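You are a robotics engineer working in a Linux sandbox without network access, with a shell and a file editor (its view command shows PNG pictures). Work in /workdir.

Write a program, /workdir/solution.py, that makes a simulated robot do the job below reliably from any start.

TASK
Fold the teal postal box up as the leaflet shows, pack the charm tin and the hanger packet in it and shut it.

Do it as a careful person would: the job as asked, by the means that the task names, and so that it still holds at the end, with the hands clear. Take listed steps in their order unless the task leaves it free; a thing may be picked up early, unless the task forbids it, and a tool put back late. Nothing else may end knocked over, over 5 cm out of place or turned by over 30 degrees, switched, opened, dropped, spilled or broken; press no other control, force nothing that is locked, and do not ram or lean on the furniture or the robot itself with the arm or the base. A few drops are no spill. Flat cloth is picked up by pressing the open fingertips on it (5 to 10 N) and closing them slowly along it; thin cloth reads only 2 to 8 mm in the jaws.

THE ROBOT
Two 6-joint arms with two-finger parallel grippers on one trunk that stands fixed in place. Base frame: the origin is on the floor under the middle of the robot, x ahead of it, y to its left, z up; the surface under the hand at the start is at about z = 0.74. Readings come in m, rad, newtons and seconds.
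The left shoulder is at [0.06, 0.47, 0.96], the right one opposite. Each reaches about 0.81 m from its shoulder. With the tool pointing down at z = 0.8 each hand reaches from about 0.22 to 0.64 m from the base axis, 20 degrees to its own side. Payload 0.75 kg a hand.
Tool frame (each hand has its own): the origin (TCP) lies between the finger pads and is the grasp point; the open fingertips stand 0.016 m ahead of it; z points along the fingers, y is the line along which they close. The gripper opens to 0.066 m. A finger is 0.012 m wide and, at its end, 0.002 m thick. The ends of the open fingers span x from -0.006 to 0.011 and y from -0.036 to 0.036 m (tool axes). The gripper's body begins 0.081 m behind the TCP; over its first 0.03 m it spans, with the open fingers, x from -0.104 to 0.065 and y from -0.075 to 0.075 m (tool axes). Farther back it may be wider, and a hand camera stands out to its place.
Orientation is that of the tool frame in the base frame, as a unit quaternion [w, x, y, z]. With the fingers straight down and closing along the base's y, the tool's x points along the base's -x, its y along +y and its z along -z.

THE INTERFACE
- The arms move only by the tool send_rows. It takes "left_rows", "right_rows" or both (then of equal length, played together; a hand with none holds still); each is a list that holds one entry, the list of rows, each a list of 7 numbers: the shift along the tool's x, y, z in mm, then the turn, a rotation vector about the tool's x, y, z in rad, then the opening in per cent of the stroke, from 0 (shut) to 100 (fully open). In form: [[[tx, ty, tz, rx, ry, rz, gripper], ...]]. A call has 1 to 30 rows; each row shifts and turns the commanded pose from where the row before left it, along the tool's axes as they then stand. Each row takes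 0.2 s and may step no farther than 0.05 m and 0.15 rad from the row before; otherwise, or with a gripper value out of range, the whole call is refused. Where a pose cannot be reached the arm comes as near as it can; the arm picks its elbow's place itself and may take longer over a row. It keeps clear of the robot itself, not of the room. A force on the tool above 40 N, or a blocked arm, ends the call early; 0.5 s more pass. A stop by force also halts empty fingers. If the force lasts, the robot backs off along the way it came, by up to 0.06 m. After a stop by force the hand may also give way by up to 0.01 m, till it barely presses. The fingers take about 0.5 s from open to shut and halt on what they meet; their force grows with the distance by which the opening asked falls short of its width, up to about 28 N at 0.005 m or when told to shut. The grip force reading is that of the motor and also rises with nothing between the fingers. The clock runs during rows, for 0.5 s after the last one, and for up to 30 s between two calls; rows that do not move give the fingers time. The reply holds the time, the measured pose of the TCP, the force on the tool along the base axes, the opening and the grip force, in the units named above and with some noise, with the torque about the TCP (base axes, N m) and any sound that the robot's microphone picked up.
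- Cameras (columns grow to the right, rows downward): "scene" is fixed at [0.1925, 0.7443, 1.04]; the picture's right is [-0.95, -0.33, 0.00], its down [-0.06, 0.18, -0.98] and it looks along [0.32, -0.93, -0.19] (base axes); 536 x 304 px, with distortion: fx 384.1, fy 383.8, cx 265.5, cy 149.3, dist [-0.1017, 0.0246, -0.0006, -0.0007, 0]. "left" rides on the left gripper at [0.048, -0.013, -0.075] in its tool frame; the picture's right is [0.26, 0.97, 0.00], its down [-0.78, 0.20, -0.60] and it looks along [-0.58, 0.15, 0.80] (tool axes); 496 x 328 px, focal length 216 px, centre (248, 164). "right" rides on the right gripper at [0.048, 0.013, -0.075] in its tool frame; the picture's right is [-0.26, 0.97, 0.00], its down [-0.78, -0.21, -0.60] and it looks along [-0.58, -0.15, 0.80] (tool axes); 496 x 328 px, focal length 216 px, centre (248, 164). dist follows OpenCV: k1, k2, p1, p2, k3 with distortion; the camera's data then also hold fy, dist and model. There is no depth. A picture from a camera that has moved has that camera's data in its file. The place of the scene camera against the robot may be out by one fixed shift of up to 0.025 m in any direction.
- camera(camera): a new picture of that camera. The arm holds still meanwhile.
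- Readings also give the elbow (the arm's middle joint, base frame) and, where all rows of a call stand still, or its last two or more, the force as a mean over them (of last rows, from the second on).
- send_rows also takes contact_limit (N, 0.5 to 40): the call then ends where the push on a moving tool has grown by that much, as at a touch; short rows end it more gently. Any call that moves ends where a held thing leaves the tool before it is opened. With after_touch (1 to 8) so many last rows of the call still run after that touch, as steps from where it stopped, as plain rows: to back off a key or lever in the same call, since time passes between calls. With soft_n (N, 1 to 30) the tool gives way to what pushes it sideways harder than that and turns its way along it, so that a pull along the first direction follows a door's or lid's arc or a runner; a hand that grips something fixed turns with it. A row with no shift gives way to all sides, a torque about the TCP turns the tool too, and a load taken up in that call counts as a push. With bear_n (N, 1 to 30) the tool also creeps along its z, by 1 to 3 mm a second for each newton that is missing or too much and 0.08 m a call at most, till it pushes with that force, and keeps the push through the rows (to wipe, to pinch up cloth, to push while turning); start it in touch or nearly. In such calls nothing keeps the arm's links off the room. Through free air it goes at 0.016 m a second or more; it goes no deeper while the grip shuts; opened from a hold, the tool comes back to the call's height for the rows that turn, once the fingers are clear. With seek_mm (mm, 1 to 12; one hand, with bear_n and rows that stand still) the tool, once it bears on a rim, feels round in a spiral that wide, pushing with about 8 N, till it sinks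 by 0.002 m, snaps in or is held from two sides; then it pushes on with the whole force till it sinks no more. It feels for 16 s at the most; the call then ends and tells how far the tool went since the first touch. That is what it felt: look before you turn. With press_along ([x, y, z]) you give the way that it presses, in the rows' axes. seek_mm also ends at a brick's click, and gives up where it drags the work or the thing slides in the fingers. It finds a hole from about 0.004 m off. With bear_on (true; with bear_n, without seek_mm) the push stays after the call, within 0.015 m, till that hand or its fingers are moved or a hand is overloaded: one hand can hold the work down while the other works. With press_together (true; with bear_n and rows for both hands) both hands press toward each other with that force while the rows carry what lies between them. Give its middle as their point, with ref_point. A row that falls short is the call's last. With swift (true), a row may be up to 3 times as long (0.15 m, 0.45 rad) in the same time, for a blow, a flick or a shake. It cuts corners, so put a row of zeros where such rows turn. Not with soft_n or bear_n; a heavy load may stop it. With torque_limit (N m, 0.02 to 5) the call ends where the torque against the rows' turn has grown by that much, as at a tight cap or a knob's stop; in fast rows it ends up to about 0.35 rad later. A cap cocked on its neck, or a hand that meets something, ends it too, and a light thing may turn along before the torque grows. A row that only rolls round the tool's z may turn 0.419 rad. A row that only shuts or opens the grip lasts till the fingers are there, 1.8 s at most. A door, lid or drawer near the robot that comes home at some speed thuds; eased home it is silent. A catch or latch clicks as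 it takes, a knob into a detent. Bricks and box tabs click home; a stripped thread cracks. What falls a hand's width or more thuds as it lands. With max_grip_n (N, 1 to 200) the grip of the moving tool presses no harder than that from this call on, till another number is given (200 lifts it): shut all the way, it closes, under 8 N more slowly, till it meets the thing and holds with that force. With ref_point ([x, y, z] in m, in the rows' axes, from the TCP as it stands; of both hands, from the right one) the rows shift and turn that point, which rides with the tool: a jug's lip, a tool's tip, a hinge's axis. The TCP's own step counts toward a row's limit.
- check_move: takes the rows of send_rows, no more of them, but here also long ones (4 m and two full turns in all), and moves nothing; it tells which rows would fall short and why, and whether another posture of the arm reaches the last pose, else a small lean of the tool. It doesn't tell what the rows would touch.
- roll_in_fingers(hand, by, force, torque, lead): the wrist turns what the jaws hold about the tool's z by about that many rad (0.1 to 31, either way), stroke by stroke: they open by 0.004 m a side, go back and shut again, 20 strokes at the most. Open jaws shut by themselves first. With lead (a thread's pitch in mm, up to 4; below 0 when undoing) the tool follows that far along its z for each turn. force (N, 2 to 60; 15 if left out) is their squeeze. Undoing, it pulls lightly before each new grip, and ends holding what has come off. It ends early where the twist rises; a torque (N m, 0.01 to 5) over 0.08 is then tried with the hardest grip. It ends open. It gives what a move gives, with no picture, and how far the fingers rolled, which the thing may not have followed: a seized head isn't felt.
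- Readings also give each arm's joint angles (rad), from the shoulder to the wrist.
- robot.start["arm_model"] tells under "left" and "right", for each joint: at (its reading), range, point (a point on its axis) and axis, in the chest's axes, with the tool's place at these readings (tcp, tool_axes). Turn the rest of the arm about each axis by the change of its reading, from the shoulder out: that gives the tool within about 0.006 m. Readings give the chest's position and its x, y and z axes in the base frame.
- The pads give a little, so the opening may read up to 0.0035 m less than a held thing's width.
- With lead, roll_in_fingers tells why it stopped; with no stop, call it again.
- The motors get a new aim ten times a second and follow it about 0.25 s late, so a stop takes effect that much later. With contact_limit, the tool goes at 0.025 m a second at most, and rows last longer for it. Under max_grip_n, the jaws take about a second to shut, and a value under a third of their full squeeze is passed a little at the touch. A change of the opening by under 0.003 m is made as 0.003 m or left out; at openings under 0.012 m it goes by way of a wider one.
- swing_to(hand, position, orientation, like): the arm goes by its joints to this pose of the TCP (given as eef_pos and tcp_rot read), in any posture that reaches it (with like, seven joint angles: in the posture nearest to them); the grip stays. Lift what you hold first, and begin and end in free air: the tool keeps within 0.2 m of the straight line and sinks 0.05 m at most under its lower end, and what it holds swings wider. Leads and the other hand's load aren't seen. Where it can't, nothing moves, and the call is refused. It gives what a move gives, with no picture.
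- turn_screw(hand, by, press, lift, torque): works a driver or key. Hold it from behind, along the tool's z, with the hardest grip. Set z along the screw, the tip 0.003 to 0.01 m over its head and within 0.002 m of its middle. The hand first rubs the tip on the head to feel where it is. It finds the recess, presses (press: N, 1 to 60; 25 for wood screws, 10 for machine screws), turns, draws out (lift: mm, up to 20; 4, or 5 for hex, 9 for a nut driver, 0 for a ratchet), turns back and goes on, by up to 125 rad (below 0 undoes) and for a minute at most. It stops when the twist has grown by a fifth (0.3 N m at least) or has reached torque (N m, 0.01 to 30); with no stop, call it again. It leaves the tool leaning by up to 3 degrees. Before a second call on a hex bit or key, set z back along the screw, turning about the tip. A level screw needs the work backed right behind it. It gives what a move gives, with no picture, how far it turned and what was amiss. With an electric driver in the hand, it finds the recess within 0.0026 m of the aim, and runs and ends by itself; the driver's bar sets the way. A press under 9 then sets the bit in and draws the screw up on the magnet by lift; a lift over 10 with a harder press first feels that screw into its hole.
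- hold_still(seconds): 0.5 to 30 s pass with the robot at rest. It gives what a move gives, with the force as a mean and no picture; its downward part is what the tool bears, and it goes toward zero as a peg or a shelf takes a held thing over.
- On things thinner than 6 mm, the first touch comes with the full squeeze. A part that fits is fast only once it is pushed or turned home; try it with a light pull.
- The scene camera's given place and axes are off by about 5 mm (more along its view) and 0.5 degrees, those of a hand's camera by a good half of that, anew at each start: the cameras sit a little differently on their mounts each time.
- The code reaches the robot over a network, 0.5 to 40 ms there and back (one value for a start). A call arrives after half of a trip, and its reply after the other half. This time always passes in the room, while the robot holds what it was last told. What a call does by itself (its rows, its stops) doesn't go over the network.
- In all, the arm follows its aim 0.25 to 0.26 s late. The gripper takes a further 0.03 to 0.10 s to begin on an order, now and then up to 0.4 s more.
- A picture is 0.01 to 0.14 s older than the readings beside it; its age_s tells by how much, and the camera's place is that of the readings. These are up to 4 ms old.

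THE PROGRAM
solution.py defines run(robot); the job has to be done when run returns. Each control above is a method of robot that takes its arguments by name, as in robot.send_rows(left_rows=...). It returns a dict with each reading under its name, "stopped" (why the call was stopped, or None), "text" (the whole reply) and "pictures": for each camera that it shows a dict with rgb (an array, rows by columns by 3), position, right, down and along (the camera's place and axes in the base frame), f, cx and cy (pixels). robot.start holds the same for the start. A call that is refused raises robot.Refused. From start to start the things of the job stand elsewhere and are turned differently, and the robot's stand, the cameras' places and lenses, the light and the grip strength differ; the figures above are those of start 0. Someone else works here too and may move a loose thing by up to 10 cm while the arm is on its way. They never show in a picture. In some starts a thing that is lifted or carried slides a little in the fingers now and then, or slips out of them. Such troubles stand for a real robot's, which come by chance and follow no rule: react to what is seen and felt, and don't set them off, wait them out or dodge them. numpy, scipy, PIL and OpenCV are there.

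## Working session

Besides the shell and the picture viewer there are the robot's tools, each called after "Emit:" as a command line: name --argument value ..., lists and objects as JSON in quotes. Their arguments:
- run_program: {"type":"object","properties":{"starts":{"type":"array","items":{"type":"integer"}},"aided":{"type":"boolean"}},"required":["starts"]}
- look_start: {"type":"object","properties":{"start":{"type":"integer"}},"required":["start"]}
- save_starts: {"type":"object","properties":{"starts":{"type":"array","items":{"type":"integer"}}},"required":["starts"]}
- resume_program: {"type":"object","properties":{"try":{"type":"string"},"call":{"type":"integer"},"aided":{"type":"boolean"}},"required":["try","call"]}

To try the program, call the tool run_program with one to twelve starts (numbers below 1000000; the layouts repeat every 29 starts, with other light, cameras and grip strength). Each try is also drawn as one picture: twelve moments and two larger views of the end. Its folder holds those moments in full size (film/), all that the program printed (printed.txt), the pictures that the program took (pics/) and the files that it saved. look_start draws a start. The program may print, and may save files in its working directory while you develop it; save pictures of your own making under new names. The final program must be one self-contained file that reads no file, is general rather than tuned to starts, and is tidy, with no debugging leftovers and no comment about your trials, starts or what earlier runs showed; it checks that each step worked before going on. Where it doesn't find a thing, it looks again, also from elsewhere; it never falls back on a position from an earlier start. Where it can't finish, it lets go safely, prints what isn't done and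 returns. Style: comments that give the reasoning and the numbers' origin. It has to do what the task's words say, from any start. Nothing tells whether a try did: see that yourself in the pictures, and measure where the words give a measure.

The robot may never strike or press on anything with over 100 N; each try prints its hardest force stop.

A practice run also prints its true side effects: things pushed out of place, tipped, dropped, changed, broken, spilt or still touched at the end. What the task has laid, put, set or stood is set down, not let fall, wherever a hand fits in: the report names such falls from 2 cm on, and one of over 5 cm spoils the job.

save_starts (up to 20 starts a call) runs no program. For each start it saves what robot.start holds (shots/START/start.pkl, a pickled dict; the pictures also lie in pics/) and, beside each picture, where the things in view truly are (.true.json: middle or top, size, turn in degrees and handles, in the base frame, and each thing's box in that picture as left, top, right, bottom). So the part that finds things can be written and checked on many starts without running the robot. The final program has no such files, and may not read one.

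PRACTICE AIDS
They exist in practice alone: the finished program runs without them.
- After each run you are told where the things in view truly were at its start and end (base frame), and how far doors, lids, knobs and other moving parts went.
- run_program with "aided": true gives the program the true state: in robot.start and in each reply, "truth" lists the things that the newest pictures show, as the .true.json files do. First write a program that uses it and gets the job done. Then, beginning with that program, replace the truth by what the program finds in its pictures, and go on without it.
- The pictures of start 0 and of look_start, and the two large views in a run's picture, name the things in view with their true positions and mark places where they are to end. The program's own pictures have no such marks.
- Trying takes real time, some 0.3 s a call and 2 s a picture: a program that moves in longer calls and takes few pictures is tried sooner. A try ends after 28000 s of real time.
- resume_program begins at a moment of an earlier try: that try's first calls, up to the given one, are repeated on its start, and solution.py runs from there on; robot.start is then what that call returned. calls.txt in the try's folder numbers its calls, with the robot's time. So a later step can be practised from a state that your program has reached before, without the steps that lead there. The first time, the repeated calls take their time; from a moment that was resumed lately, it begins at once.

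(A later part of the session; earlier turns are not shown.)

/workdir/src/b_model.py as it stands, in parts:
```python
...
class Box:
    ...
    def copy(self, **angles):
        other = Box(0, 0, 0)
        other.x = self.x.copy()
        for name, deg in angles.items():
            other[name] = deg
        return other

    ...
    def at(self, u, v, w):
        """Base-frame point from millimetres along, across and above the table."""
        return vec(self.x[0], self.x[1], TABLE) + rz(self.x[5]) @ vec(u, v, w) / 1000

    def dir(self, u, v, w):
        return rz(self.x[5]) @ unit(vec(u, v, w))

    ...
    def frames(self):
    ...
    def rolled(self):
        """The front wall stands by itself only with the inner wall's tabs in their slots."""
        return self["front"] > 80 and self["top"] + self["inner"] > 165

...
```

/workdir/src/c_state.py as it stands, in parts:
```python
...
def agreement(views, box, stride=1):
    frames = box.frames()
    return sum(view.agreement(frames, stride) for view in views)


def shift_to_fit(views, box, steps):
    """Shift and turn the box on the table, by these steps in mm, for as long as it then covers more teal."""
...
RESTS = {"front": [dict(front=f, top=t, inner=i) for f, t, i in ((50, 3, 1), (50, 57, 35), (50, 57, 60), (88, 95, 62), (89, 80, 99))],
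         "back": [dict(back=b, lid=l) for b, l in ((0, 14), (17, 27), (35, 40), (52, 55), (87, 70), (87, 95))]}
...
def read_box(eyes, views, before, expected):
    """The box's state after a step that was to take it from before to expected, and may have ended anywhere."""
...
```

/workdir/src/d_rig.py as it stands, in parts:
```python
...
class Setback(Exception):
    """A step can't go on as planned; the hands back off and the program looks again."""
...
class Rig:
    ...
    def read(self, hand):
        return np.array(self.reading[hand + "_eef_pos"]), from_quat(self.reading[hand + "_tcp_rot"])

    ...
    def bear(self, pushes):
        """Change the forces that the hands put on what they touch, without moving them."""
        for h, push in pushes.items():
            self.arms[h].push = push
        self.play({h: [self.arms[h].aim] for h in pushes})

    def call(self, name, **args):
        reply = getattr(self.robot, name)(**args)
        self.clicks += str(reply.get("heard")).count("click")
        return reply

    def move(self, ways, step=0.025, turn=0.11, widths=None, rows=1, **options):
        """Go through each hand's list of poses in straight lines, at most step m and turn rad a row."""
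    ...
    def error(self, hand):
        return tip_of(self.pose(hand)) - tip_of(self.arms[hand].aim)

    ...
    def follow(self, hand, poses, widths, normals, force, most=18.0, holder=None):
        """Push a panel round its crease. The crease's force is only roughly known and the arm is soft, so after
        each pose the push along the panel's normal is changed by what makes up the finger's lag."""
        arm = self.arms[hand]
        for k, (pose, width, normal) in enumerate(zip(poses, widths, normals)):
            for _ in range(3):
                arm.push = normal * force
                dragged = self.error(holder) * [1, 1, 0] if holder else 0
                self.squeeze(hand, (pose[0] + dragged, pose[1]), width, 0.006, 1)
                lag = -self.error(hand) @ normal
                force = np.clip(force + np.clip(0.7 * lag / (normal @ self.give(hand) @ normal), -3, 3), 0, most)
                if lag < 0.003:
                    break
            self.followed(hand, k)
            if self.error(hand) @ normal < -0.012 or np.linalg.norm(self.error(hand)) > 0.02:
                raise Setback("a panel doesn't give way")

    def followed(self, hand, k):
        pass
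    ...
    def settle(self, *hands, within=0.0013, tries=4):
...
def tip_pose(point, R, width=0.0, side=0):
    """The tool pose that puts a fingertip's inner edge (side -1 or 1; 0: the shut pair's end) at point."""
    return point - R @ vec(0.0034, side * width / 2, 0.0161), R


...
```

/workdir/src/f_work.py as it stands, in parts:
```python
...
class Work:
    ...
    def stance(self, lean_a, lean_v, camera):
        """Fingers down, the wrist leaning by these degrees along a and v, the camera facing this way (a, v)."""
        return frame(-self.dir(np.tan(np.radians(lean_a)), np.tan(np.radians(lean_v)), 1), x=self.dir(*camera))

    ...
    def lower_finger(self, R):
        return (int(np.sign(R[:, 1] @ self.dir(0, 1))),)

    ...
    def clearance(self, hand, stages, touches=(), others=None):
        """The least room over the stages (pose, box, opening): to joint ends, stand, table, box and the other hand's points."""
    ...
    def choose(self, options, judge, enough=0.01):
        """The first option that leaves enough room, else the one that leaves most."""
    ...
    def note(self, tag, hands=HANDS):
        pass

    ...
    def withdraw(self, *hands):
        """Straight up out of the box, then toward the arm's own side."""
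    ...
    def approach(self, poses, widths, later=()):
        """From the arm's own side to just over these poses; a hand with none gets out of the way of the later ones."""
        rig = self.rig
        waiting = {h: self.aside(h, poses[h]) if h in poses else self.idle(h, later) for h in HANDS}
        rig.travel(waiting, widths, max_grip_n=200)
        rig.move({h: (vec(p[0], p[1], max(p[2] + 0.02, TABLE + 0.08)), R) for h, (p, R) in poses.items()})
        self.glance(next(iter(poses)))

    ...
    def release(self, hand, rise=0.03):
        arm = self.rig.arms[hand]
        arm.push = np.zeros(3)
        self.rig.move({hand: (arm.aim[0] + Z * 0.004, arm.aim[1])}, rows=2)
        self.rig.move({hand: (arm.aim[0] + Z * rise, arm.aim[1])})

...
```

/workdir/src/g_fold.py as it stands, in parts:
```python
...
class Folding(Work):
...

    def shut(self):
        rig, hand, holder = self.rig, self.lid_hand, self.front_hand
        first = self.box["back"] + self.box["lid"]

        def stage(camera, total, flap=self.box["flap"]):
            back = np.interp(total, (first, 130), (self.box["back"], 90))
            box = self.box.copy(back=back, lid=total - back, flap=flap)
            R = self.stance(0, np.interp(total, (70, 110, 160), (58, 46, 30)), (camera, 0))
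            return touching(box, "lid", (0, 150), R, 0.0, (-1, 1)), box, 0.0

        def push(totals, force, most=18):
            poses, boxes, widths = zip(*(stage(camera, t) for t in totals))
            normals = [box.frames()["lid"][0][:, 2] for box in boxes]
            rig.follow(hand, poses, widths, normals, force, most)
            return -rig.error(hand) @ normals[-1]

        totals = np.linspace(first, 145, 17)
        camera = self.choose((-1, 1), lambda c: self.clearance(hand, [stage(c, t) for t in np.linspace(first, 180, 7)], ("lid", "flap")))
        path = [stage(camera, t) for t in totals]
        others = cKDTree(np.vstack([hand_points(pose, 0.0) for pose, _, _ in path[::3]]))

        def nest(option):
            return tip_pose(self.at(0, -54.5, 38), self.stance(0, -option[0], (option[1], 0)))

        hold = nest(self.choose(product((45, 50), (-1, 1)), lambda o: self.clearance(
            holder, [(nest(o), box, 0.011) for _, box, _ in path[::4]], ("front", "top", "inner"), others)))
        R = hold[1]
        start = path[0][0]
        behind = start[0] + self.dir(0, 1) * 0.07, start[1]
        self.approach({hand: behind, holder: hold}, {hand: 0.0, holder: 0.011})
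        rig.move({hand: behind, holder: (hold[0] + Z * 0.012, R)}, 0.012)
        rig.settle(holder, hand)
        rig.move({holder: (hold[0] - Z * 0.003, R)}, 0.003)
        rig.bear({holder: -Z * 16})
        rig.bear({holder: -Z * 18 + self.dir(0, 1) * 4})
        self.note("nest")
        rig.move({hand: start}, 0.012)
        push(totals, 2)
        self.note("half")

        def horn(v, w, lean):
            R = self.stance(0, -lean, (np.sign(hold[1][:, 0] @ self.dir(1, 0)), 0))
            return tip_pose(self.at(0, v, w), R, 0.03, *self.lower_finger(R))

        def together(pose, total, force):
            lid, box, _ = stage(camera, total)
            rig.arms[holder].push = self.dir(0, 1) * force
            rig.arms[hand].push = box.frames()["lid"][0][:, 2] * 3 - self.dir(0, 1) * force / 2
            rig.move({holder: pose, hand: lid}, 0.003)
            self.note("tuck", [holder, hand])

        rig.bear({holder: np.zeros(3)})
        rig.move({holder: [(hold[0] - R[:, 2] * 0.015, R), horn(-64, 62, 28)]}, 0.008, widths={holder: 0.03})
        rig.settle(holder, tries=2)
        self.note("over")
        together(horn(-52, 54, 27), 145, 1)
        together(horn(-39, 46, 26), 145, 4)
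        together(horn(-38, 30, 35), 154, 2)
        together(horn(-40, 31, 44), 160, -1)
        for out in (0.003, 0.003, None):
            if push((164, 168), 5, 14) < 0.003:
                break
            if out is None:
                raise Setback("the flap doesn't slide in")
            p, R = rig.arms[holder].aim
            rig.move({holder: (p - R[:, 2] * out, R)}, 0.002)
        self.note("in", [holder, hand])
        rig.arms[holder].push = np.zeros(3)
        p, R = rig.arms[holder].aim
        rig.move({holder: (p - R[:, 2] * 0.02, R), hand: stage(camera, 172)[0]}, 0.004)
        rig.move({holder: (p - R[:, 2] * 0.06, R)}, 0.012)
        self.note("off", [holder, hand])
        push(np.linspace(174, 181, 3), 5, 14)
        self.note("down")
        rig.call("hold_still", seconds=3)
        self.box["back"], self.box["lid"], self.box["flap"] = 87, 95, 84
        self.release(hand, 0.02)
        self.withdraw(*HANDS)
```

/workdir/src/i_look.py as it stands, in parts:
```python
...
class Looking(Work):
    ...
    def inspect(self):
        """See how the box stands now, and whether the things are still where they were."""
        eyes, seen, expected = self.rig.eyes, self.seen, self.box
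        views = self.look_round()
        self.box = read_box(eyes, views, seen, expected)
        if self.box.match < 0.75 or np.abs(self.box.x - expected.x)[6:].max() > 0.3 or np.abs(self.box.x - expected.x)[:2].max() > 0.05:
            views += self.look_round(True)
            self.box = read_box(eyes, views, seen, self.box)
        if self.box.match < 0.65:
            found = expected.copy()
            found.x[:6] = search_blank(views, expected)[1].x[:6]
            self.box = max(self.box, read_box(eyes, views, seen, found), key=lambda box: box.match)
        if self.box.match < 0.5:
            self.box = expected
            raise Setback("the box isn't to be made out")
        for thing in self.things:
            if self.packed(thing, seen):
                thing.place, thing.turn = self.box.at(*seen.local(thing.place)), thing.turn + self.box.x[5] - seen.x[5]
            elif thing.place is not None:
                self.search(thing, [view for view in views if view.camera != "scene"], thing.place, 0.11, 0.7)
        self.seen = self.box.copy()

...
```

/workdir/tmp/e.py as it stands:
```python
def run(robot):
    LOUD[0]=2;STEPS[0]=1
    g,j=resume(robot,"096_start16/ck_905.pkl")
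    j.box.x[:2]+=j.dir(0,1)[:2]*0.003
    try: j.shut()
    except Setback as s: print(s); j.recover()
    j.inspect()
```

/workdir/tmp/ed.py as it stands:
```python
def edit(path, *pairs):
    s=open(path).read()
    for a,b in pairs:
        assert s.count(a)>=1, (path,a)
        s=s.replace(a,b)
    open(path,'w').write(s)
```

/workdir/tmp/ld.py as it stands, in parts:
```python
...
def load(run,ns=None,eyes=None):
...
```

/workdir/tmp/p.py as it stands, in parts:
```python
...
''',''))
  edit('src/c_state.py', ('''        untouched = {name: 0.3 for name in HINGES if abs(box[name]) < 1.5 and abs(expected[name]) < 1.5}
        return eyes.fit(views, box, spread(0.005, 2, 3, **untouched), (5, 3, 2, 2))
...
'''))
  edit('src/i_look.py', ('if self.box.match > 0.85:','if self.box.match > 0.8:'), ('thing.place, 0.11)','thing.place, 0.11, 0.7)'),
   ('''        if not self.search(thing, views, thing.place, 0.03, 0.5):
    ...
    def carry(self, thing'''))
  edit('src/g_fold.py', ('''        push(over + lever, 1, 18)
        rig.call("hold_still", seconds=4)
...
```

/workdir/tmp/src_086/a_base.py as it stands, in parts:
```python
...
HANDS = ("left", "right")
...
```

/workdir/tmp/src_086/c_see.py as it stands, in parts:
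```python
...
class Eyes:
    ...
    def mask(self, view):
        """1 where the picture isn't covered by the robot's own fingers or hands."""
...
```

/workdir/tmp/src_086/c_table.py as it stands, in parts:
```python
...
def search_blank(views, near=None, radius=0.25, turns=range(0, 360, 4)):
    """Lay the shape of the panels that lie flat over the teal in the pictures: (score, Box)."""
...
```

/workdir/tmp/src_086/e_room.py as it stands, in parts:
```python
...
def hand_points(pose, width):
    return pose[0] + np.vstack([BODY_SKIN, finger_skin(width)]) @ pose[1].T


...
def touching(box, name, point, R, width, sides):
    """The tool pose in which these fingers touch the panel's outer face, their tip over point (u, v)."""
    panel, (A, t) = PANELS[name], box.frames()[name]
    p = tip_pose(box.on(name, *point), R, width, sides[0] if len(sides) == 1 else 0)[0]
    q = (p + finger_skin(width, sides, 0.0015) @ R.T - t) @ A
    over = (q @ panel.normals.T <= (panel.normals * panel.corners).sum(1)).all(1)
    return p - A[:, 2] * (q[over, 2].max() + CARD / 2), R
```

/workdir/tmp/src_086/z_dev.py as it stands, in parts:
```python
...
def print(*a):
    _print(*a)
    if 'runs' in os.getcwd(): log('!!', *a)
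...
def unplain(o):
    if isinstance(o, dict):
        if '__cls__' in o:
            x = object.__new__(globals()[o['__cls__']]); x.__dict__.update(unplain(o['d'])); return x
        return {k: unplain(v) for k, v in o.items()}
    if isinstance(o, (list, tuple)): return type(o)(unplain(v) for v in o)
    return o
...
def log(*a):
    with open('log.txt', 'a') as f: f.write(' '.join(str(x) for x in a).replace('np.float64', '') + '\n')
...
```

```bash
cd /workdir; python3 - <<'E'
import sys; sys.path.insert(0,'tmp')
from ed import edit
s=open('src/g_fold.py').read()
i=s.index("    def shut(self):")
s=s[:i]+'''    def shut(self):
        """The lid's hand pushes the lid over while the other one holds the front wall. The flap has to stay sprung, since its
        rubbing on the inner wall is what keeps the box shut; so a finger's back then guides it in like a shoehorn."""
        rig, hand, holder = self.rig, self.lid_hand, self.front_hand
        opened, inward = self.box.copy(), self.dir(0, 1)
        first = opened["back"] + opened["lid"]

        def stage(camera, total):
            back = np.interp(total, (first, 130), (opened["back"], 90))
            box = opened.copy(back=back, lid=total - back)
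            R = self.stance(0, np.interp(total, (70, 110, 160), (58, 46, 30)), (camera, 0))
            return touching(box, "lid", (0, 168), R, 0.0, (-1, 1)), box, 0.0

        def nest(option):
            return tip_pose(self.at(0, -54.5, 38), self.stance(0, -option[0], (option[1], 0)))

        totals = np.linspace(first, 145, 17)
        camera = self.choose((-1, 1), lambda c: self.clearance(hand, [stage(c, t) for t in np.linspace(first, 180, 7)], ("lid", "flap")))
        path = [stage(camera, t) for t in totals]
        others = cKDTree(np.vstack([hand_points(pose, 0.0) for pose, _, _ in path[::3]]))
        option = self.choose(product((45, 50), (-1, 1)), lambda o: self.clearance(
            holder, [(nest(o), box, 0.011) for _, box, _ in path[::4]], ("front", "top", "inner"), others))

        def push(totals, force, most=24):
            poses, boxes, widths = zip(*(stage(camera, t) for t in totals))
            return rig.follow(hand, poses, widths, [box.frames()["lid"][0][:, 2] for box in boxes], force, most)

        def horn(v, w, lean):
            R = self.stance(0, -lean, (option[1], 0))
            return tip_pose(self.at(0, v, w), R, 0.03, *self.lower_finger(R))

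        def together(pose, horn_force, total, force):
            lid, box, _ = stage(camera, total)
            rig.arms[holder].push = inward * horn_force
            rig.arms[hand].push = box.frames()["lid"][0][:, 2] * force - inward * horn_force / 2
            rig.move({holder: pose, hand: lid}, 0.003)
            self.note("tuck", [holder, hand])

        start, (p, R) = path[0][0], nest(option)
        behind = start[0] + inward * 0.055, start[1]
        self.approach({hand: behind, holder: (p, R)}, {hand: 0.0, holder: 0.011})
        rig.move({hand: behind, holder: (p + Z * 0.012, R)}, 0.012)
        rig.settle(holder, hand)
        rig.move({holder: (p - Z * 0.003, R)}, 0.003)
        rig.bear({holder: -Z * 16})
        rig.bear({holder: -Z * 18 + inward * 4})
        self.note("nest")
        rig.move({hand: start}, 0.012)
        force = push(totals, 2)
        self.box["back"], self.box["lid"] = 52, 40
        self.note("half")
        rig.bear({holder: np.zeros(3)})
        rig.move({holder: [(p - R[:, 2] * 0.015, R), horn(-64, 62, 28)]}, 0.008, widths={holder: 0.03})
        rig.settle(holder, tries=2)
        self.note("over")
        together(horn(-52, 54, 27), 1, 145, force)
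        together(horn(-39, 46, 26), 4, 145, force)
        together(horn(-38, 30, 35), 2, 154, force + 2)
        together(horn(-40, 31, 44), 0, 160, force + 4)
        force = push((162, 165, 168), force + 4)
        self.note("in", [holder, hand])
        if rig.error(hand)[2] > 0.006:
            # With the flap's end still over the rim, it would follow the finger out and be pressed flat.
            rig.arms[hand].push = np.zeros(3)
            rig.move({hand: [stage(camera, t)[0] for t in (150, 130, 110, 90)]}, 0.006)
            raise Setback("the flap doesn't slide in")
        p, R = rig.arms[holder].aim
        rig.move({holder: (p - R[:, 2] * 0.02, R), hand: stage(camera, 171)[0]}, 0.004)
        rig.move({holder: (p - R[:, 2] * 0.06, R)}, 0.012)
        self.note("off", [holder, hand])
        push((174, 178, 181), min(force, 8), 14)
        self.note("down")
        rig.call("hold_still", seconds=3)
        self.box["back"], self.box["lid"], self.box["flap"] = 87, 95, 84
        self.release(hand, 0.02)
        self.withdraw(*HANDS)
'''
open('src/g_fold.py','w').write(s)
edit('src/d_rig.py',
("""                raise Setback("a panel doesn't give way")
""","""                raise Setback("a panel doesn't give way")
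        return force
"""))
edit('src/i_look.py',
("""            found = expected.copy()
            found.x[:6] = search_blank(views, expected)[1].x[:6]
            self.box = max(self.box, read_box(eyes, views, seen, found), key=lambda box: box.match)
""","""            found = find_box(views, seen, expected)
            self.box = max(self.box, read_box(eyes, views, found, found), key=lambda box: box.match)
"""))
s=open('src/c_state.py').read()
s+='''

def find_box(views, before, expected):
    """A rough fit where neither the box's place nor its state is as expected: any likely state at any likely place."""
    states = [before, expected] + [expected.copy(**rest) for rest in RESTS["back"] * before.rolled()]
    places = [before, search_blank(views, before)[1], search_blank(views, expected)[1]]
    boxes = []
    for state, place in product(states, places):
        box = state.copy()
        box.x[:6] = place.x[:6]
        boxes.append(shift_to_fit(views, box, (32, 16)))
    return max(boxes, key=lambda box: agreement(views, box, 2))
'''
open('src/c_state.py','w').write(s)
E
sh mk.sh tmp/e.py; cd tmp; cat t2.py; python3 - <<'E'
from t2 import *
import time
run='099_start16'
d,extra=pickle.load(open('/workdir/runs/096_start16/ck_905.pkl','rb'))
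d=unplain(d);extra=unplain(extra);eyes=d['eyes'];seen=extra['box']
ns=sorted(int(f[1:5]) for f in os.listdir('/workdir/runs/'+run) if f.startswith('v0'))[-5:]
vs=load(run,ns)
for v in vs: eyes.mask(v)
t=time.time();f=find_box(vs,seen,seen);print(f,time.time()-t)
b=read_box(eyes,vs,f,f);print(b,b.match,time.time()-t)
E
```

```text
from ld import *
def entries(run,f='looks.pkl'):
    out=[];f=open('/workdir/runs/%s/%s'%(run,f),'rb')
    while 1:
        try: out.append(pickle.load(f))
        except EOFError: return out
def B(x):
    b=Box(0,0,0);b.x=x.copy();return b
if __name__=='__main__':
    for i,(ns,p,t) in enumerate(entries('074_start16')): print(i,ns[-1],str(B(t))[:130])Traceback (most recent call last):
  File "<stdin>", line 9, in <module>
  File "/workdir/solution.py", line 685, in find_box
    states = [before, expected] + [expected.copy(**rest) for rest in RESTS["back"] * before.rolled()]
                                                                     ~~~~~~~~~~~~~~^~~~~~~~~~~~~~~~~
TypeError: can't multiply sequence by non-int of type 'numpy.bool'
```

Emit:
resume_program --try "096_start16" --call 905 --aided true

```text
start 16: the program ran to its end; ended at 1471 s after 70 calls; force stops 0; side effects: none; picture: runs/100_start16/film.png
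truly, at the start (base frame, m): teal postal box middle [0.429, -0.033, 0.741], turned -19.0 degrees; charm tin middle [0.423, 0.239, 0.748], turned 85.0 degrees; teal postal box inside top [0.429, -0.032, 0.743], turned -19.0 degrees; hanger packet middle [0.356, -0.368, 0.748], turned 169.0 degrees; teal postal box left back ear middle [0.362, 0.067, 0.741], turned to 0.0 degrees (shut 90.0, open 0.0); teal postal box left lid wing middle [0.395, 0.131, 0.741], turned to 0.0 degrees (shut 90.0, open 0.0); teal postal box left side middle [0.338, -0.002, 0.741], turned to 0.0 degrees (shut 90.0, open 0.0); teal postal box back wall middle [0.453, 0.037, 0.741], turned to -0.0 degrees (shut 90.0, open 0.0); teal postal box lid middle [0.475, 0.101, 0.741], turned to -0.0 degrees (shut 90.0, open 0.0); teal postal box lid flap middle [0.496, 0.162, 0.741], turned to 0.0 degrees (shut 90.0, open 0.0); teal postal box left front ear middle [0.314, -0.073, 0.741], turned to -0.0 degrees (shut 90.0, open 0.0); teal postal box inner wall middle [0.39, -0.146, 0.741], turned to 0.0 degrees (shut 90.0, open 0.0); teal postal box wall top middle [0.397, -0.125, 0.741], turned to -0.0 degrees (shut 90.0, open 0.0); teal postal box front wall middle [0.405, -0.103, 0.741], turned to -0.0 degrees (shut 90.0, open 0.0); teal postal box right lid wing middle [0.557, 0.076, 0.741], turned to 0.0 degrees (shut 90.0, open 0.0); teal postal box right back ear middle [0.543, 0.005, 0.741], turned to 0.0 degrees (shut 90.0, open 0.0)
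truly, at the end (base frame, m): teal postal box inside top [0.389, -0.079, 0.743], turned 0.0 degrees; teal postal box wall top middle [0.39, -0.132, 0.78], turned to 92.8 degrees (shut 90.0, open 0.0); teal postal box front wall middle [0.39, -0.135, 0.761], turned to 89.2 degrees (shut 90.0, open 0.0); teal postal box inner wall middle [0.39, -0.128, 0.761], turned to 86.1 degrees (shut 90.0, open 0.0); teal postal box lid flap middle [0.39, -0.124, 0.762], turned to 84.3 degrees (shut 90.0, open 0.0); teal postal box back wall middle [0.389, -0.026, 0.761], turned to 87.0 degrees (shut 90.0, open 0.0); teal postal box lid middle [0.389, -0.074, 0.779], turned to 95.0 degrees (shut 90.0, open 0.0); teal postal box right side middle [0.465, -0.081, 0.761], turned to 90.7 degrees (shut 90.0, open 0.0); teal postal box left side middle [0.313, -0.082, 0.761], turned to 91.0 degrees (shut 90.0, open 0.0); box leaflet middle [0.758, -0.089, 0.873], turned -101.0 degrees; glass cabochon middle [0.45, -0.6, 0.758], turned -90.0 degrees; inked core middle [0.53, -0.6, 0.76], turned -90.0 degrees
truly, parts that move: teal postal box left back ear turns from 90 (shut) to 0 (open) degrees: 0 at the start, 0 to 90.1 on the way, 89.3 at the end; teal postal box left lid wing turns from 90 (shut) to 0 (open) degrees: 0 at the start, 0 to 102.7 on the way, 102 at the end; teal postal box left side turns from 90 (shut) to 0 (open) degrees: 0 at the start, 0 to 91 on the way, 91 at the end; teal postal box back wall turns from 90 (shut) to 0 (open) degrees: -0 at the start, -0 to 90.7 on the way, 87 at the end; teal postal box lid turns from 90 (shut) to 0 (open) degrees: -0 at the start, -0 to 95 on the way, 95 at the end; teal postal box lid flap turns from 90 (shut) to 0 (open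) degrees: 0 at the start, 0 to 118.8 on the way, 84.3 at the end; teal postal box left front ear turns from 90 (shut) to 0 (open) degrees: -0 at the start, -0 to -0 on the way, -0 at the end; teal postal box inner wall turns from 90 (shut) to 0 (open) degrees: 0 at the start, 0 to 100.5 on the way, 86.1 at the end
```

```bash
cd /workdir; cat runs/100_start16/log.txt | cut -c1-220
```

```text
  chose -1 0.022
  chose (45, -1) 0.012
nest   #917 L [ -0.1 206.6  61.3] e[-0.2  0.9  0.1] F[ 1 -2 -1] F [  2.2 -54.   37.7] e[2.2 0.5 2.7] F[  0   5 -20] (0.394 -0.071 3) top=87 inner=92 
     k2 #922 e[ 0.5 -0.6  1.1] push[0. 0. 0.] w0/0 top=89 inner=90 back=35 lid=18 
     k5 #926 e[0.2 0.6 0.5] push[-0. -0.  0.] w0/0 back=49 lid=22 
     k8 #930 e[-1.8 -0.5  4.6] push[-0. -1. -0.] w0/0 back=65 lid=26 
     k11 #934 e[-2.9 -2.3  5.2] push[-0. -1. -0.] w0/0 top=91 inner=88 back=83 
     k14 #939 e[-1.2 -1.3  4.3] push[-0. -4. -4.] w0/0 front=91 top=92 inner=87 back=91 lid=40 bearR=90 
half   #942 L [-4.8 -8.7 84.9] e[-4.9 -2.2  0.5] F[ 2 -6 -7] F [  1.6 -53.   37. ] e[1.6 1.5 2. ] F[ -1   3 -18] lid=55 
over   #946 L [-6.  -9.6 84.5] e[-6.1 -3.1  0.1] F[ 2 -4 -6] F [ -0.5 -76.9  54.7] e[-0.5  0.3 -0.3] F[0 0 0] front=89 
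tuck   #948 F [ -2.3 -65.3  46. ] e[-2.3  0.  -1.2] F[1 2 0] L [ -6.9 -10.8  84.2] e[-7.  -4.3 -0.2] F[ 1 -2 -4] (0.392 -0.074 3) flap=84 
tuck   #950 F [ -2.1 -49.5  39.4] e[-2.1  3.   0. ] F[0 2 1] L [ -6.4 -10.9  84.7] e[-6.5 -4.4  0.4] F[ 1 -3 -5] flap=119 
tuck   #952 F [ -1.4 -48.2  19.6] e[-1.4  2.1 -1.8] F[-2 -2  5] L [ -6.1 -14.2  71.1] e[-6.2 -1.7 -3.5] F[ 1 -4 -6] (0.392 -0.070 3) back=90 lid=68 flap=111 
tuck   #954 F [ -1.2 -48.4  17.7] e[-1.2  2.4 -2.9] F[-4 -6  8] L [ -6.1 -17.7  64.7] e[-6.1 -2.1 -2.9] F[ 1 -2 -8] lid=72 
     k2 #958 e[-6.2 -1.  -0.6] push[-0. -2. -8.] w0/0 (0.393 -0.072 3) back=91 lid=78 flap=116 
in     #959 F [ -1.  -48.8  17.7] e[-1.   2.  -2.9] F[-4 -5  7] L [ -6.1 -19.8  57.5] e[-6.2 -1.1 -0.6] F[  4  -6 -10] 
off    #962 F [ -0.8 -90.5  60.3] e[-0.8  2.  -3.5] F[-4 -6  8] L [-11.6 -24.1  52.2] e[-11.6  -4.6  -2.2] F[ 3 -1 -7] (0.388 -0.082 0) back=86 lid=86 flap=90 
     k2 #966 e[-6.8 -1.2 -1. ] push[-0.  0. -5.] w0/0 lid=95 flap=85 
down   #967 L [ -6.8 -21.8  40.8] e[-6.9 -1.  -1. ] F[ 4 -5 -7] F [ -1.3 -90.6  60.5] e[-1.3  1.8 -3.3] F[-3 -5  7] 
  inspect #975  | m0.85 [6.1 0.5] 0.1 top~80 inner~99 lid~87 wingR~107
```

```bash
cd /workdir; python3 - <<'E'
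import sys; sys.path.insert(0,'tmp')
from ed import edit
edit('src/c_state.py',("""for rest in RESTS["back"] * before.rolled()]""","""for rest in RESTS["back"] if before.rolled()]"""))
edit('src/g_fold.py',("""        p, R = rig.arms[holder].aim
        rig.move({holder: (p - R[:, 2] * 0.02, R), hand""","""        p, R = rig.arms[holder].aim
        rig.arms[hand].push = -Z * force + inward * 2
        rig.move({holder: (p - R[:, 2] * 0.02, R), hand"""))
E
sh mk.sh tmp/e.py; cd tmp;  python3 - <<'E'
from t2 import *
import time
run='099_start16'
d,extra=pickle.load(open('/workdir/runs/096_start16/ck_905.pkl','rb'))
d=unplain(d);extra=unplain(extra);eyes=d['eyes'];seen=extra['box']
ns=sorted(int(f[1:5]) for f in os.listdir('/workdir/runs/'+run) if f.startswith('v0'))[-5:]
vs=load(run,ns)
for v in vs: eyes.mask(v)
t=time.time();f=find_box(vs,seen,seen);print(f,time.time()-t)
b=read_box(eyes,vs,f,f);print(b,b.match,time.time()-t)
E
cd ..
printf 'def run(robot):\n    LOUD[0]=1;STEPS[0]=70;whole(robot)\n' > tmp/e.py; sh mk.sh tmp/e.py
```

```text
(0.4022 -0.1072 367.9) front=89 top=80 inner=99 back=52 lid=55 flap=71 sideR=91 fearR=89 bearR=87 wingR=107 sideL=91 fearL=89 bearL=89 wingL=104 5.188321352005005
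(0.4015 -0.1140 361.8) front=89 top=80 inner=99 back=53 lid=40 flap=72 sideR=91 fearR=89 bearR=87 wingR=107 sideL=91 fearL=89 bearL=89 wingL=104 0.6980273141122914 7.430505275726318
```

Emit:
run_program --starts '[1,3,6,20]' --aided true

```text
start 1: the program ran to its end; ended at 1285 s after 828 calls; force stops 0; side effects: none; picture: runs/101_start1/film.png
truly, at the start (base frame, m): teal postal box middle [0.303, 0.085, 0.741], turned -52.0 degrees; charm tin middle [0.246, 0.348, 0.748], turned 166.0 degrees; teal postal box inside top [0.304, 0.086, 0.743], turned -52.0 degrees; hanger packet middle [0.436, -0.032, 0.748], turned -14.0 degrees; box leaflet middle [0.496, 0.39, 0.873], turned -50.0 degrees; teal postal box left lid wing middle [0.364, 0.241, 0.741], turned to 0.0 degrees (shut 90.0, open 0.0); teal postal box right front ear middle [0.302, -0.037, 0.741], turned to -0.0 degrees (shut 90.0, open 0.0); teal postal box front wall middle [0.244, 0.039, 0.741], turned to -0.0 degrees (shut 90.0, open 0.0); teal postal box left back ear middle [0.302, 0.205, 0.741], turned to 0.0 degrees (shut 90.0, open 0.0); teal postal box wall top middle [0.226, 0.025, 0.741], turned to -0.0 degrees (shut 90.0, open 0.0); teal postal box right side middle [0.362, 0.009, 0.741], turned to 0.0 degrees (shut 90.0, open 0.0); teal postal box inner wall middle [0.209, 0.012, 0.741], turned to 0.0 degrees (shut 90.0, open 0.0); teal postal box lid flap middle [0.466, 0.211, 0.741], turned to 0.0 degrees (shut 90.0, open 0.0); teal postal box lid middle [0.415, 0.172, 0.741], turned to -0.0 degrees (shut 90.0, open 0.0); teal postal box right back ear middle [0.419, 0.054, 0.741], turned to 0.0 degrees (shut 90.0, open 0.0); teal postal box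 left side middle [0.244, 0.161, 0.741], turned to 0.0 degrees (shut 90.0, open 0.0)
truly, at the end (base frame, m): teal postal box middle [0.373, -0.077, 0.741], turned -4.0 degrees; teal postal box inside top [0.374, -0.076, 0.743], turned -4.0 degrees; teal postal box wall top middle [0.37, -0.128, 0.781], turned to 88.6 degrees (shut 90.0, open 0.0); teal postal box front wall middle [0.37, -0.132, 0.761], turned to 89.2 degrees (shut 90.0, open 0.0); teal postal box inner wall middle [0.37, -0.125, 0.761], turned to 90.4 degrees (shut 90.0, open 0.0); teal postal box lid flap middle [0.371, -0.12, 0.76], turned to 83.2 degrees (shut 90.0, open 0.0); teal postal box back wall middle [0.377, -0.022, 0.761], turned to 87.1 degrees (shut 90.0, open 0.0); teal postal box lid middle [0.374, -0.07, 0.778], turned to 96.1 degrees (shut 90.0, open 0.0); teal postal box right side middle [0.449, -0.082, 0.761], turned to 91.5 degrees (shut 90.0, open 0.0); teal postal box left side middle [0.297, -0.072, 0.761], turned to 91.1 degrees (shut 90.0, open 0.0); box leaflet middle [0.496, 0.39, 0.873], turned -50.0 degrees; inked core middle [0.728, -0.191, 0.76], turned -45.0 degrees; left layer board middle [0.75, -0.219, 0.749], turned -45.0 degrees; picture disc middle [0.778, -0.24, 0.758], turned -45.0 degrees
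truly, parts that move: teal postal box left lid wing turns from 90 (shut) to 0 (open) degrees: 0 at the start, 0 to 172 on the way, 102.2 at the end; teal postal box right front ear turns from 90 (shut) to 0 (open) degrees: -0 at the start, -67.4 to 149.8 on the way, 89.5 at the end; teal postal box front wall turns from 90 (shut) to 0 (open) degrees: -0 at the start, -0 to 90.8 on the way, 89.2 at the end; teal postal box left back ear turns from 90 (shut) to 0 (open) degrees: 0 at the start, -71.3 to 153.9 on the way, 89.3 at the end; teal postal box wall top turns from 90 (shut) to 0 (open) degrees: -0 at the start, -0 to 97.8 on the way, 88.6 at the end; teal postal box right side turns from 90 (shut) to 0 (open) degrees: 0 at the start, -0.1 to 158.4 on the way, 91.5 at the end; teal postal box inner wall turns from 90 (shut) to 0 (open) degrees: 0 at the start, 0 to 105.2 on the way, 90.4 at the end; teal postal box lid flap turns from 90 (shut) to 0 (open) degrees: 0 at the start, 0 to 120.2 on the way, 83.2 at the end
DONE

start 3: the program ran to its end; ended at 1112 s after 708 calls; force stops 0; side effects: none; picture: runs/101_start3/film.png
truly, at the start (base frame, m): teal postal box middle [0.461, -0.057, 0.741], turned -167.0 degrees; charm tin middle [0.458, 0.269, 0.748], turned -6.0 degrees; teal postal box inside top [0.462, -0.059, 0.743], turned -167.0 degrees; hanger packet middle [0.463, 0.172, 0.748], turned 66.0 degrees; teal postal box right side middle [0.368, -0.079, 0.741], turned to 0.0 degrees (shut 90.0, open 0.0); teal postal box right back ear middle [0.385, -0.15, 0.741], turned to 0.0 degrees (shut 90.0, open 0.0); teal postal box right front ear middle [0.351, -0.006, 0.741], turned to -0.0 degrees (shut 90.0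, open 0.0); teal postal box back wall middle [0.478, -0.129, 0.741], turned to -0.0 degrees (shut 90.0, open 0.0); teal postal box right lid wing middle [0.411, -0.217, 0.741], turned to 0.0 degrees (shut 90.0, open 0.0); teal postal box front wall middle [0.444, 0.015, 0.741], turned to -0.0 degrees (shut 90.0, open 0.0); teal postal box wall top middle [0.439, 0.037, 0.741], turned to -0.0 degrees (shut 90.0, open 0.0); teal postal box inner wall middle [0.434, 0.059, 0.741], turned to 0.0 degrees (shut 90.0, open 0.0); teal postal box lid middle [0.494, -0.195, 0.741], turned to -0.0 degrees (shut 90.0, open 0.0); teal postal box left side middle [0.555, -0.035, 0.741], turned to 0.0 degrees (shut 90.0, open 0.0); teal postal box left back ear middle [0.571, -0.106, 0.741], turned to 0.0 degrees (shut 90.0, open 0.0); teal postal box lid flap middle [0.509, -0.258, 0.741], turned to 0.0 degrees (shut 90.0, open 0.0)
truly, at the end (base frame, m): teal postal box inside top [0.383, 0.073, 0.743], turned -177.0 degrees; teal postal box wall top middle [0.38, 0.125, 0.781], turned to 87.3 degrees (shut 90.0, open 0.0); teal postal box front wall middle [0.38, 0.129, 0.761], turned to 89.2 degrees (shut 90.0, open 0.0); teal postal box inner wall middle [0.38, 0.122, 0.762], turned to 91.6 degrees (shut 90.0, open 0.0); teal postal box back wall middle [0.386, 0.019, 0.761], turned to 87.1 degrees (shut 90.0, open 0.0); teal postal box lid middle [0.383, 0.067, 0.777], turned to 96.6 degrees (shut 90.0, open 0.0); teal postal box right side middle [0.307, 0.07, 0.761], turned to 90.1 degrees (shut 90.0, open 0.0); teal postal box left side middle [0.459, 0.079, 0.761], turned to 90.2 degrees (shut 90.0, open 0.0); box leaflet middle [0.77, 0.105, 0.873], turned -88.0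 degrees
truly, parts that move: teal postal box right side turns from 90 (shut) to 0 (open) degrees: 0 at the start, 0 to 158 on the way, 90.1 at the end; teal postal box right back ear turns from 90 (shut) to 0 (open) degrees: 0 at the start, -70.9 to 151.2 on the way, 89.3 at the end; teal postal box right front ear turns from 90 (shut) to 0 (open) degrees: -0 at the start, -70.9 to 152.7 on the way, 89.5 at the end; teal postal box back wall turns from 90 (shut) to 0 (open) degrees: -0 at the start, -2 to 90.6 on the way, 87.1 at the end; teal postal box right lid wing turns from 90 (shut) to 0 (open) degrees: 0 at the start, 0 to 170.6 on the way, 101.1 at the end; teal postal box front wall turns from 90 (shut) to 0 (open) degrees: -0 at the start, -0 to 90.9 on the way, 89.2 at the end; teal postal box wall top turns from 90 (shut) to 0 (open) degrees: -0 at the start, -0 to 95.1 on the way, 87.3 at the end; teal postal box inner wall turns from 90 (shut) to 0 (open) degrees: 0 at the start, 0 to 108.7 on the way, 91.6 at the end
DONE

start 6: the program ran to its end; ended at 1182 s after 731 calls; force stops 0; side effects: none; picture: runs/101_start6/film.png
truly, at the start (base frame, m): teal postal box middle [0.306, 0.013, 0.741], turned -91.0 degrees; charm tin middle [0.273, 0.275, 0.748], turned 32.0 degrees; teal postal box inside top [0.307, 0.012, 0.743], turned -91.0 degrees; hanger packet middle [0.328, -0.231, 0.748], turned -15.0 degrees; teal postal box left side middle [0.307, 0.109, 0.741], turned to 0.0 degrees (shut 90.0, open 0.0); teal postal box left back ear middle [0.38, 0.107, 0.741], turned to 0.0 degrees (shut 90.0, open 0.0); teal postal box left front ear middle [0.232, 0.11, 0.741], turned to -0.0 degrees (shut 90.0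, open 0.0); teal postal box left lid wing middle [0.451, 0.096, 0.741], turned to 0.0 degrees (shut 90.0, open 0.0); teal postal box back wall middle [0.379, 0.011, 0.741], turned to -0.0 degrees (shut 90.0, open 0.0); teal postal box front wall middle [0.232, 0.014, 0.741], turned to -0.0 degrees (shut 90.0, open 0.0); teal postal box wall top middle [0.209, 0.014, 0.741], turned to -0.0 degrees (shut 90.0, open 0.0); teal postal box inner wall middle [0.186, 0.014, 0.741], turned to 0.0 degrees (shut 90.0, open 0.0); teal postal box lid middle [0.448, 0.01, 0.741], turned to -0.0 degrees (shut 90.0, open 0.0); teal postal box right side middle [0.304, -0.084, 0.741], turned to 0.0 degrees (shut 90.0, open 0.0); teal postal box right back ear middle [0.377, -0.084, 0.741], turned to 0.0 degrees (shut 90.0, open 0.0); teal postal box right front ear middle [0.229, -0.082, 0.741], turned to -0.0 degrees (shut 90.0, open 0.0)
truly, at the end (base frame, m): teal postal box inside top [0.385, 0.079, 0.743], turned 180.0 degrees; teal postal box wall top middle [0.385, 0.132, 0.781], turned to 88.9 degrees (shut 90.0, open 0.0); teal postal box front wall middle [0.385, 0.135, 0.761], turned to 89.2 degrees (shut 90.0, open 0.0); teal postal box inner wall middle [0.385, 0.128, 0.761], turned to 90.1 degrees (shut 90.0, open 0.0); teal postal box lid flap middle [0.385, 0.123, 0.76], turned to 83.3 degrees (shut 90.0, open 0.0); teal postal box back wall middle [0.385, 0.026, 0.761], turned to 87.1 degrees (shut 90.0, open 0.0); teal postal box lid middle [0.385, 0.074, 0.778], turned to 96.0 degrees (shut 90.0, open 0.0); teal postal box right side middle [0.309, 0.081, 0.761], turned to 90.3 degrees (shut 90.0, open 0.0); teal postal box left side middle [0.462, 0.081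, 0.761], turned to 90.2 degrees (shut 90.0, open 0.0); box leaflet middle [0.638, -0.051, 0.873], turned -91.0 degrees
truly, parts that move: teal postal box left side turns from 90 (shut) to 0 (open) degrees: 0 at the start, -0.1 to 158.5 on the way, 90.2 at the end; teal postal box left back ear turns from 90 (shut) to 0 (open) degrees: 0 at the start, -72.4 to 151.1 on the way, 89.3 at the end; teal postal box left front ear turns from 90 (shut) to 0 (open) degrees: -0 at the start, -67.3 to 150.1 on the way, 89.5 at the end; teal postal box left lid wing turns from 90 (shut) to 0 (open) degrees: 0 at the start, 0 to 172 on the way, 102.2 at the end; teal postal box back wall turns from 90 (shut) to 0 (open) degrees: -0 at the start, -2.5 to 90.6 on the way, 87.1 at the end; teal postal box front wall turns from 90 (shut) to 0 (open) degrees: -0 at the start, -0 to 90.8 on the way, 89.2 at the end; teal postal box wall top turns from 90 (shut) to 0 (open) degrees: -0 at the start, -0 to 95.2 on the way, 88.9 at the end; teal postal box inner wall turns from 90 (shut) to 0 (open) degrees: 0 at the start, 0 to 109 on the way, 90.1 at the end
DONE

start 20: the program ran to its end; ended at 1323 s after 845 calls; force stops 0; side effects: none; picture: runs/101_start20/film.png
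truly, at the start (base frame, m): teal postal box middle [0.331, 0.121, 0.741], turned 99.0 degrees; charm tin middle [0.298, 0.304, 0.748], turned 103.0 degrees; teal postal box inside top [0.329, 0.121, 0.743], turned 99.0 degrees; hanger packet middle [0.379, -0.128, 0.748], turned 114.0 degrees; teal postal box left side middle [0.345, 0.026, 0.741], turned to 0.0 degrees (shut 90.0, open 0.0); teal postal box left back ear middle [0.273, 0.015, 0.741], turned to 0.0 degrees (shut 90.0, open 0.0); teal postal box left front ear middle [0.419, 0.037, 0.741], turned to -0.0 degrees (shut 90.0, open 0.0); teal postal box left lid wing middle [0.201, 0.014, 0.741], turned to 0.0 degrees (shut 90.0, open 0.0); teal postal box right side middle [0.317, 0.216, 0.741], turned to 0.0 degrees (shut 90.0, open 0.0); teal postal box back wall middle [0.258, 0.11, 0.741], turned to -0.0 degrees (shut 90.0, open 0.0); teal postal box right front ear middle [0.391, 0.227, 0.741], turned to -0.0 degrees (shut 90.0, open 0.0); teal postal box front wall middle [0.404, 0.132, 0.741], turned to -0.0 degrees (shut 90.0, open 0.0); teal postal box right back ear middle [0.244, 0.205, 0.741], turned to 0.0 degrees (shut 90.0, open 0.0); teal postal box wall top middle [0.427, 0.135, 0.741], turned to -0.0 degrees (shut 90.0, open 0.0); teal postal box inner wall middle [0.449, 0.139, 0.741], turned to 0.0 degrees (shut 90.0, open 0.0); teal postal box lid middle [0.19, 0.1, 0.741], turned to -0.0 degrees (shut 90.0, open 0.0)
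truly, at the end (base frame, m): teal postal box inside top [0.395, 0.075, 0.743], turned 180.0 degrees; teal postal box wall top middle [0.395, 0.128, 0.78], turned to 92.0 degrees (shut 90.0, open 0.0); teal postal box front wall middle [0.395, 0.131, 0.761], turned to 89.2 degrees (shut 90.0, open 0.0); teal postal box inner wall middle [0.395, 0.124, 0.761], turned to 87.0 degrees (shut 90.0, open 0.0); teal postal box back wall middle [0.395, 0.022, 0.761], turned to 87.1 degrees (shut 90.0, open 0.0); teal postal box lid flap middle [0.395, 0.119, 0.759], turned to 82.6 degrees (shut 90.0, open 0.0); teal postal box lid middle [0.395, 0.07, 0.777], turned to 96.7 degrees (shut 90.0, open 0.0); teal postal box right side middle [0.318, 0.077, 0.761], turned to 90.0 degrees (shut 90.0, open 0.0); teal postal box left side middle [0.471, 0.076, 0.761], turned to 90.0 degrees (shut 90.0, open 0.0); box leaflet middle [0.668, -0.057, 0.873], turned -99.0 degrees
truly, parts that move: teal postal box left side turns from 90 (shut) to 0 (open) degrees: 0 at the start, 0 to 158.5 on the way, 90 at the end; teal postal box left back ear turns from 90 (shut) to 0 (open) degrees: 0 at the start, -72.4 to 150.3 on the way, 89.3 at the end; teal postal box left front ear turns from 90 (shut) to 0 (open) degrees: -0 at the start, -67.7 to 150.8 on the way, 89.5 at the end; teal postal box left lid wing turns from 90 (shut) to 0 (open) degrees: 0 at the start, 0 to 172 on the way, 102.7 at the end; teal postal box right side turns from 90 (shut) to 0 (open) degrees: 0 at the start, 0 to 158.4 on the way, 90 at the end; teal postal box back wall turns from 90 (shut) to 0 (open) degrees: -0 at the start, -2.3 to 90.6 on the way, 87.1 at the end; teal postal box right front ear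 turns from 90 (shut) to 0 (open) degrees: -0 at the start, -72 to 152.6 on the way, 89.5 at the end; teal postal box front wall turns from 90 (shut) to 0 (open) degrees: -0 at the start, -0 to 90.8 on the way, 89.2 at the end
moving the hanger packet aside: the hanger packet isn't where it was
DONE
```

```bash
cd /workdir; cat > tmp/sl.sh <<'E'
# short log: steps, inspections and complaints
for d in /workdir/runs/$1_*; do echo "#### $(basename $d)"; grep -E "^==|inspect|^!!|^  #|surveyed|middle" $d/log.txt | sed 's/sliding the box into reach/slide/;s/folding //;s/  inspect //;s/^== //;s/ | m\([0-9.]*\) \[[^]]*\] [-0-9.]* / m\1 /;s/^\(#[0-9]*\) ([^)]*) /\1 /;s/ [a-zA-Z]*~[-0-9]*//g;s/  \[[0-9, ]*\]//' | cut -c1-${2:-110} | awk '{ if ($0 ~ /^#/) printf " >%s", $0; else if ($0 ~ /^slide/) printf " sl"; else printf "\n%s", $0 } END {print ""}' | sed 's/  */ /g'; done
E
sh tmp/sl.sh 101 130
```

```text
#### 101_start1

surveyed (0.3036 0.0861 307.7) 0.93 | true (0.3030 0.0850 -52.0)
middle 0.0 flip 1
the lid #49 sl
moving the hanger packet aside #49 >#71 m0.89 >#102 m0.93 sl >#128 m0.95 >#153 lid=15 m0.96 
a side #153 sl >#176 m0.97 >#212 lid=14 sideR=94 fearR=-38 bearR=-40 sideL=1 bearL=1 m0.92 
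a side #212 sl >#226 m0.92 >#262 sideL=94 fearL=-39 bearL=-39 m0.88 
an ear #262 sl >#275 m0.90 >#299 sideR=88 fearR=87 m0.88 
an ear #299 >#323 sideL=90 fearL=88 m0.89 
an ear #323 >#347 sideR=89 bearR=86 m0.89 
an ear #347 sl >#360 sideR=92 m0.90 >#385 sideL=91 bearL=88 m0.95 
the front wall #385 >#414 front=51 top=1 inner=1 fearL=90 m0.93 
the inner wall #414
 #450 ['stopped in row 1 (right hand): the held thing left the tool; the commanded pose is now the measured one']
 #454 ['stopped in row 1 (right hand): the held thing left the tool; the commanded pose is now the measured one']
 #471 ['heard: click, click'] >#480 front=89 top=81 inner=98 fearR=90 m0.90 
a wing #480 sl >#493 m0.90 >#540 wingR=103 m0.85 
a wing #540 sl
moving the hanger packet aside #540 >#563 m0.86 >#575 m0.87 >#622 wingL=103 m0.81 
the flap #622 sl >#635 top=82 m0.83 >#678 flap=68 m0.78 
the back wall #678 >#712 back=20 lid=25 bearR=87 m0.86 
packing #712 >#737 m0.89 
packing #737 >#760 m0.89 
packing #760 >#777 m0.87 
the lid shut #777 >#828 top=89 inner=90 back=87 lid=96 flap=83 bearR=89 bearL=89 m0.96
!! DONE
#### 101_start20

surveyed (0.3328 0.1188 98.1) 0.84 | true (0.3310 0.1210 99.0)
middle 0.0 flip -1
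the lid #49 sl
moving the hanger packet aside #49 >#73 m0.79
moving the hanger packet aside #73
!! moving the hanger packet aside: the hanger packet isn't where it was >#86 m0.81
moving the hanger packet aside #86 >#124 m0.82 >#155 m0.90 sl >#184 m0.97 sl >#208 m0.97 >#233 lid=13 m0.97 
a side #233 >#269 sideR=1 bearR=1 sideL=94 fearL=-38 bearL=-40 m0.94 
a side #269 sl >#283 m0.95 >#320 sideR=94 fearR=-40 bearR=-40 m0.82 
an ear #320 sl >#337 m0.79 >#361 sideL=88 fearL=88 m0.80 
an ear #361 >#387 sideR=90 fearR=90 m0.85 
an ear #387 >#411 bearL=88 m0.86 
an ear #411 >#437 sideR=88 bearR=89 m0.87 
the front wall #437 >#466 front=51 top=1 inner=1 m0.89 
the inner wall #466
 #519 ['heard: click, click'] >#526 front=89 top=80 inner=99 sideR=90 sideL=90 m0.83 
a wing #526 sl >#539 m0.84 >#584 lid=12 wingL=103 m0.84
a wing #584 sl >#596 m0.84 >#644 wingR=102 m0.80
the flap #644 >#691 flap=69 m0.76
the back wall #691 >#728 back=21 lid=23 m0.82
packing #728 >#750 m0.79
packing #750 >#773 m0.79
packing #773 >#790 m0.78
the lid shut #790 >#845 top=92 inner=87 back=87 lid=97 flap=83 wingR=99 m0.86
!! DONE
#### 101_start3

surveyed (0.4577 -0.0597 192.9) 0.91 | true (0.4610 -0.0570 -167.0)
middle 0.0 flip -1
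the lid #49 sl
moving the hanger packet aside #49 >#71 m0.95 >#98 m0.94 >#125 lid=13 m0.92 
a side #125 >#160 sideR=1 bearR=1 sideL=95 fearL=-39 bearL=-41 m0.90 
a side #160 sl >#172 m0.90 >#205 sideR=94 fearR=-40 bearR=-40 m0.82 
an ear #205 sl >#221 m0.85 >#246 sideL=90 fearL=89 m0.86 
an ear #246 >#270 sideR=89 fearR=90 m0.90 
an ear #270 >#292 bearL=90 m0.90 
an ear #292 >#318 bearR=86 m0.92 
the front wall #318 >#347 front=51 top=1 inner=1 m0.92 
the inner wall #347
 #388 ['heard: click, click'] >#398 front=89 top=80 inner=99 m0.96 
a wing #398 sl >#412 m0.95 >#458 wingL=103 m0.93 
a wing #458 sl >#471 m0.90 >#518 lid=11 wingR=102 m0.85
the flap #518 sl >#532 m0.87 >#577 flap=63 m0.85
the back wall #577 >#610 back=20 lid=25 m0.94 
packing #610 >#633 m0.93 
packing #633 >#655 m0.92 
the lid shut #655 >#708 top=87 inner=92 back=87 lid=97 flap=83 bearR=89 m0.95
!! DONE
#### 101_start6

surveyed (0.3109 0.0107 269.0) 0.90 | true (0.3060 0.0130 -91.0)
middle 0.0 flip -1
the lid #49 sl
moving the hanger packet aside #49 >#72 m0.85 >#105 m0.98 sl >#129 m0.97 >#152 lid=15 m0.98 
a side #152 >#184 lid=13 sideR=1 bearR=1 sideL=94 fearL=-38 bearL=-41 m0.93 
a side #184 sl >#197 m0.93 >#229 sideR=95 fearR=-42 bearR=-42 m0.79 
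an ear #229 sl >#243 sideR=93 m0.81 >#267 sideL=89 fearL=88 m0.81 
an ear #267 >#292 sideR=89 fearR=89 m0.83 
an ear #292 >#314 bearL=89 m0.87 
an ear #314 >#338 sideR=90 bearR=89 m0.92 
the front wall #338 >#364 front=51 top=1 inner=1 fearR=90 m0.92 
the inner wall #364
 #413 ['heard: click, click'] >#420 front=89 top=79 inner=100 sideL=90 fearL=90 m0.95 
a wing #420 sl >#435 m0.94 >#483 wingL=103 m0.93 
a wing #483 sl >#496 m0.88 >#541 wingR=103 m0.86
the flap #541 >#586 flap=70 m0.81
the back wall #586 >#620 back=19 lid=25 m0.87
packing #620 >#640 m0.86
packing #640 >#664 m0.86
packing #664 >#681 m0.85
the lid shut #681 >#731 top=89 inner=90 back=87 lid=96 flap=83 m0.88
!! DONE
```

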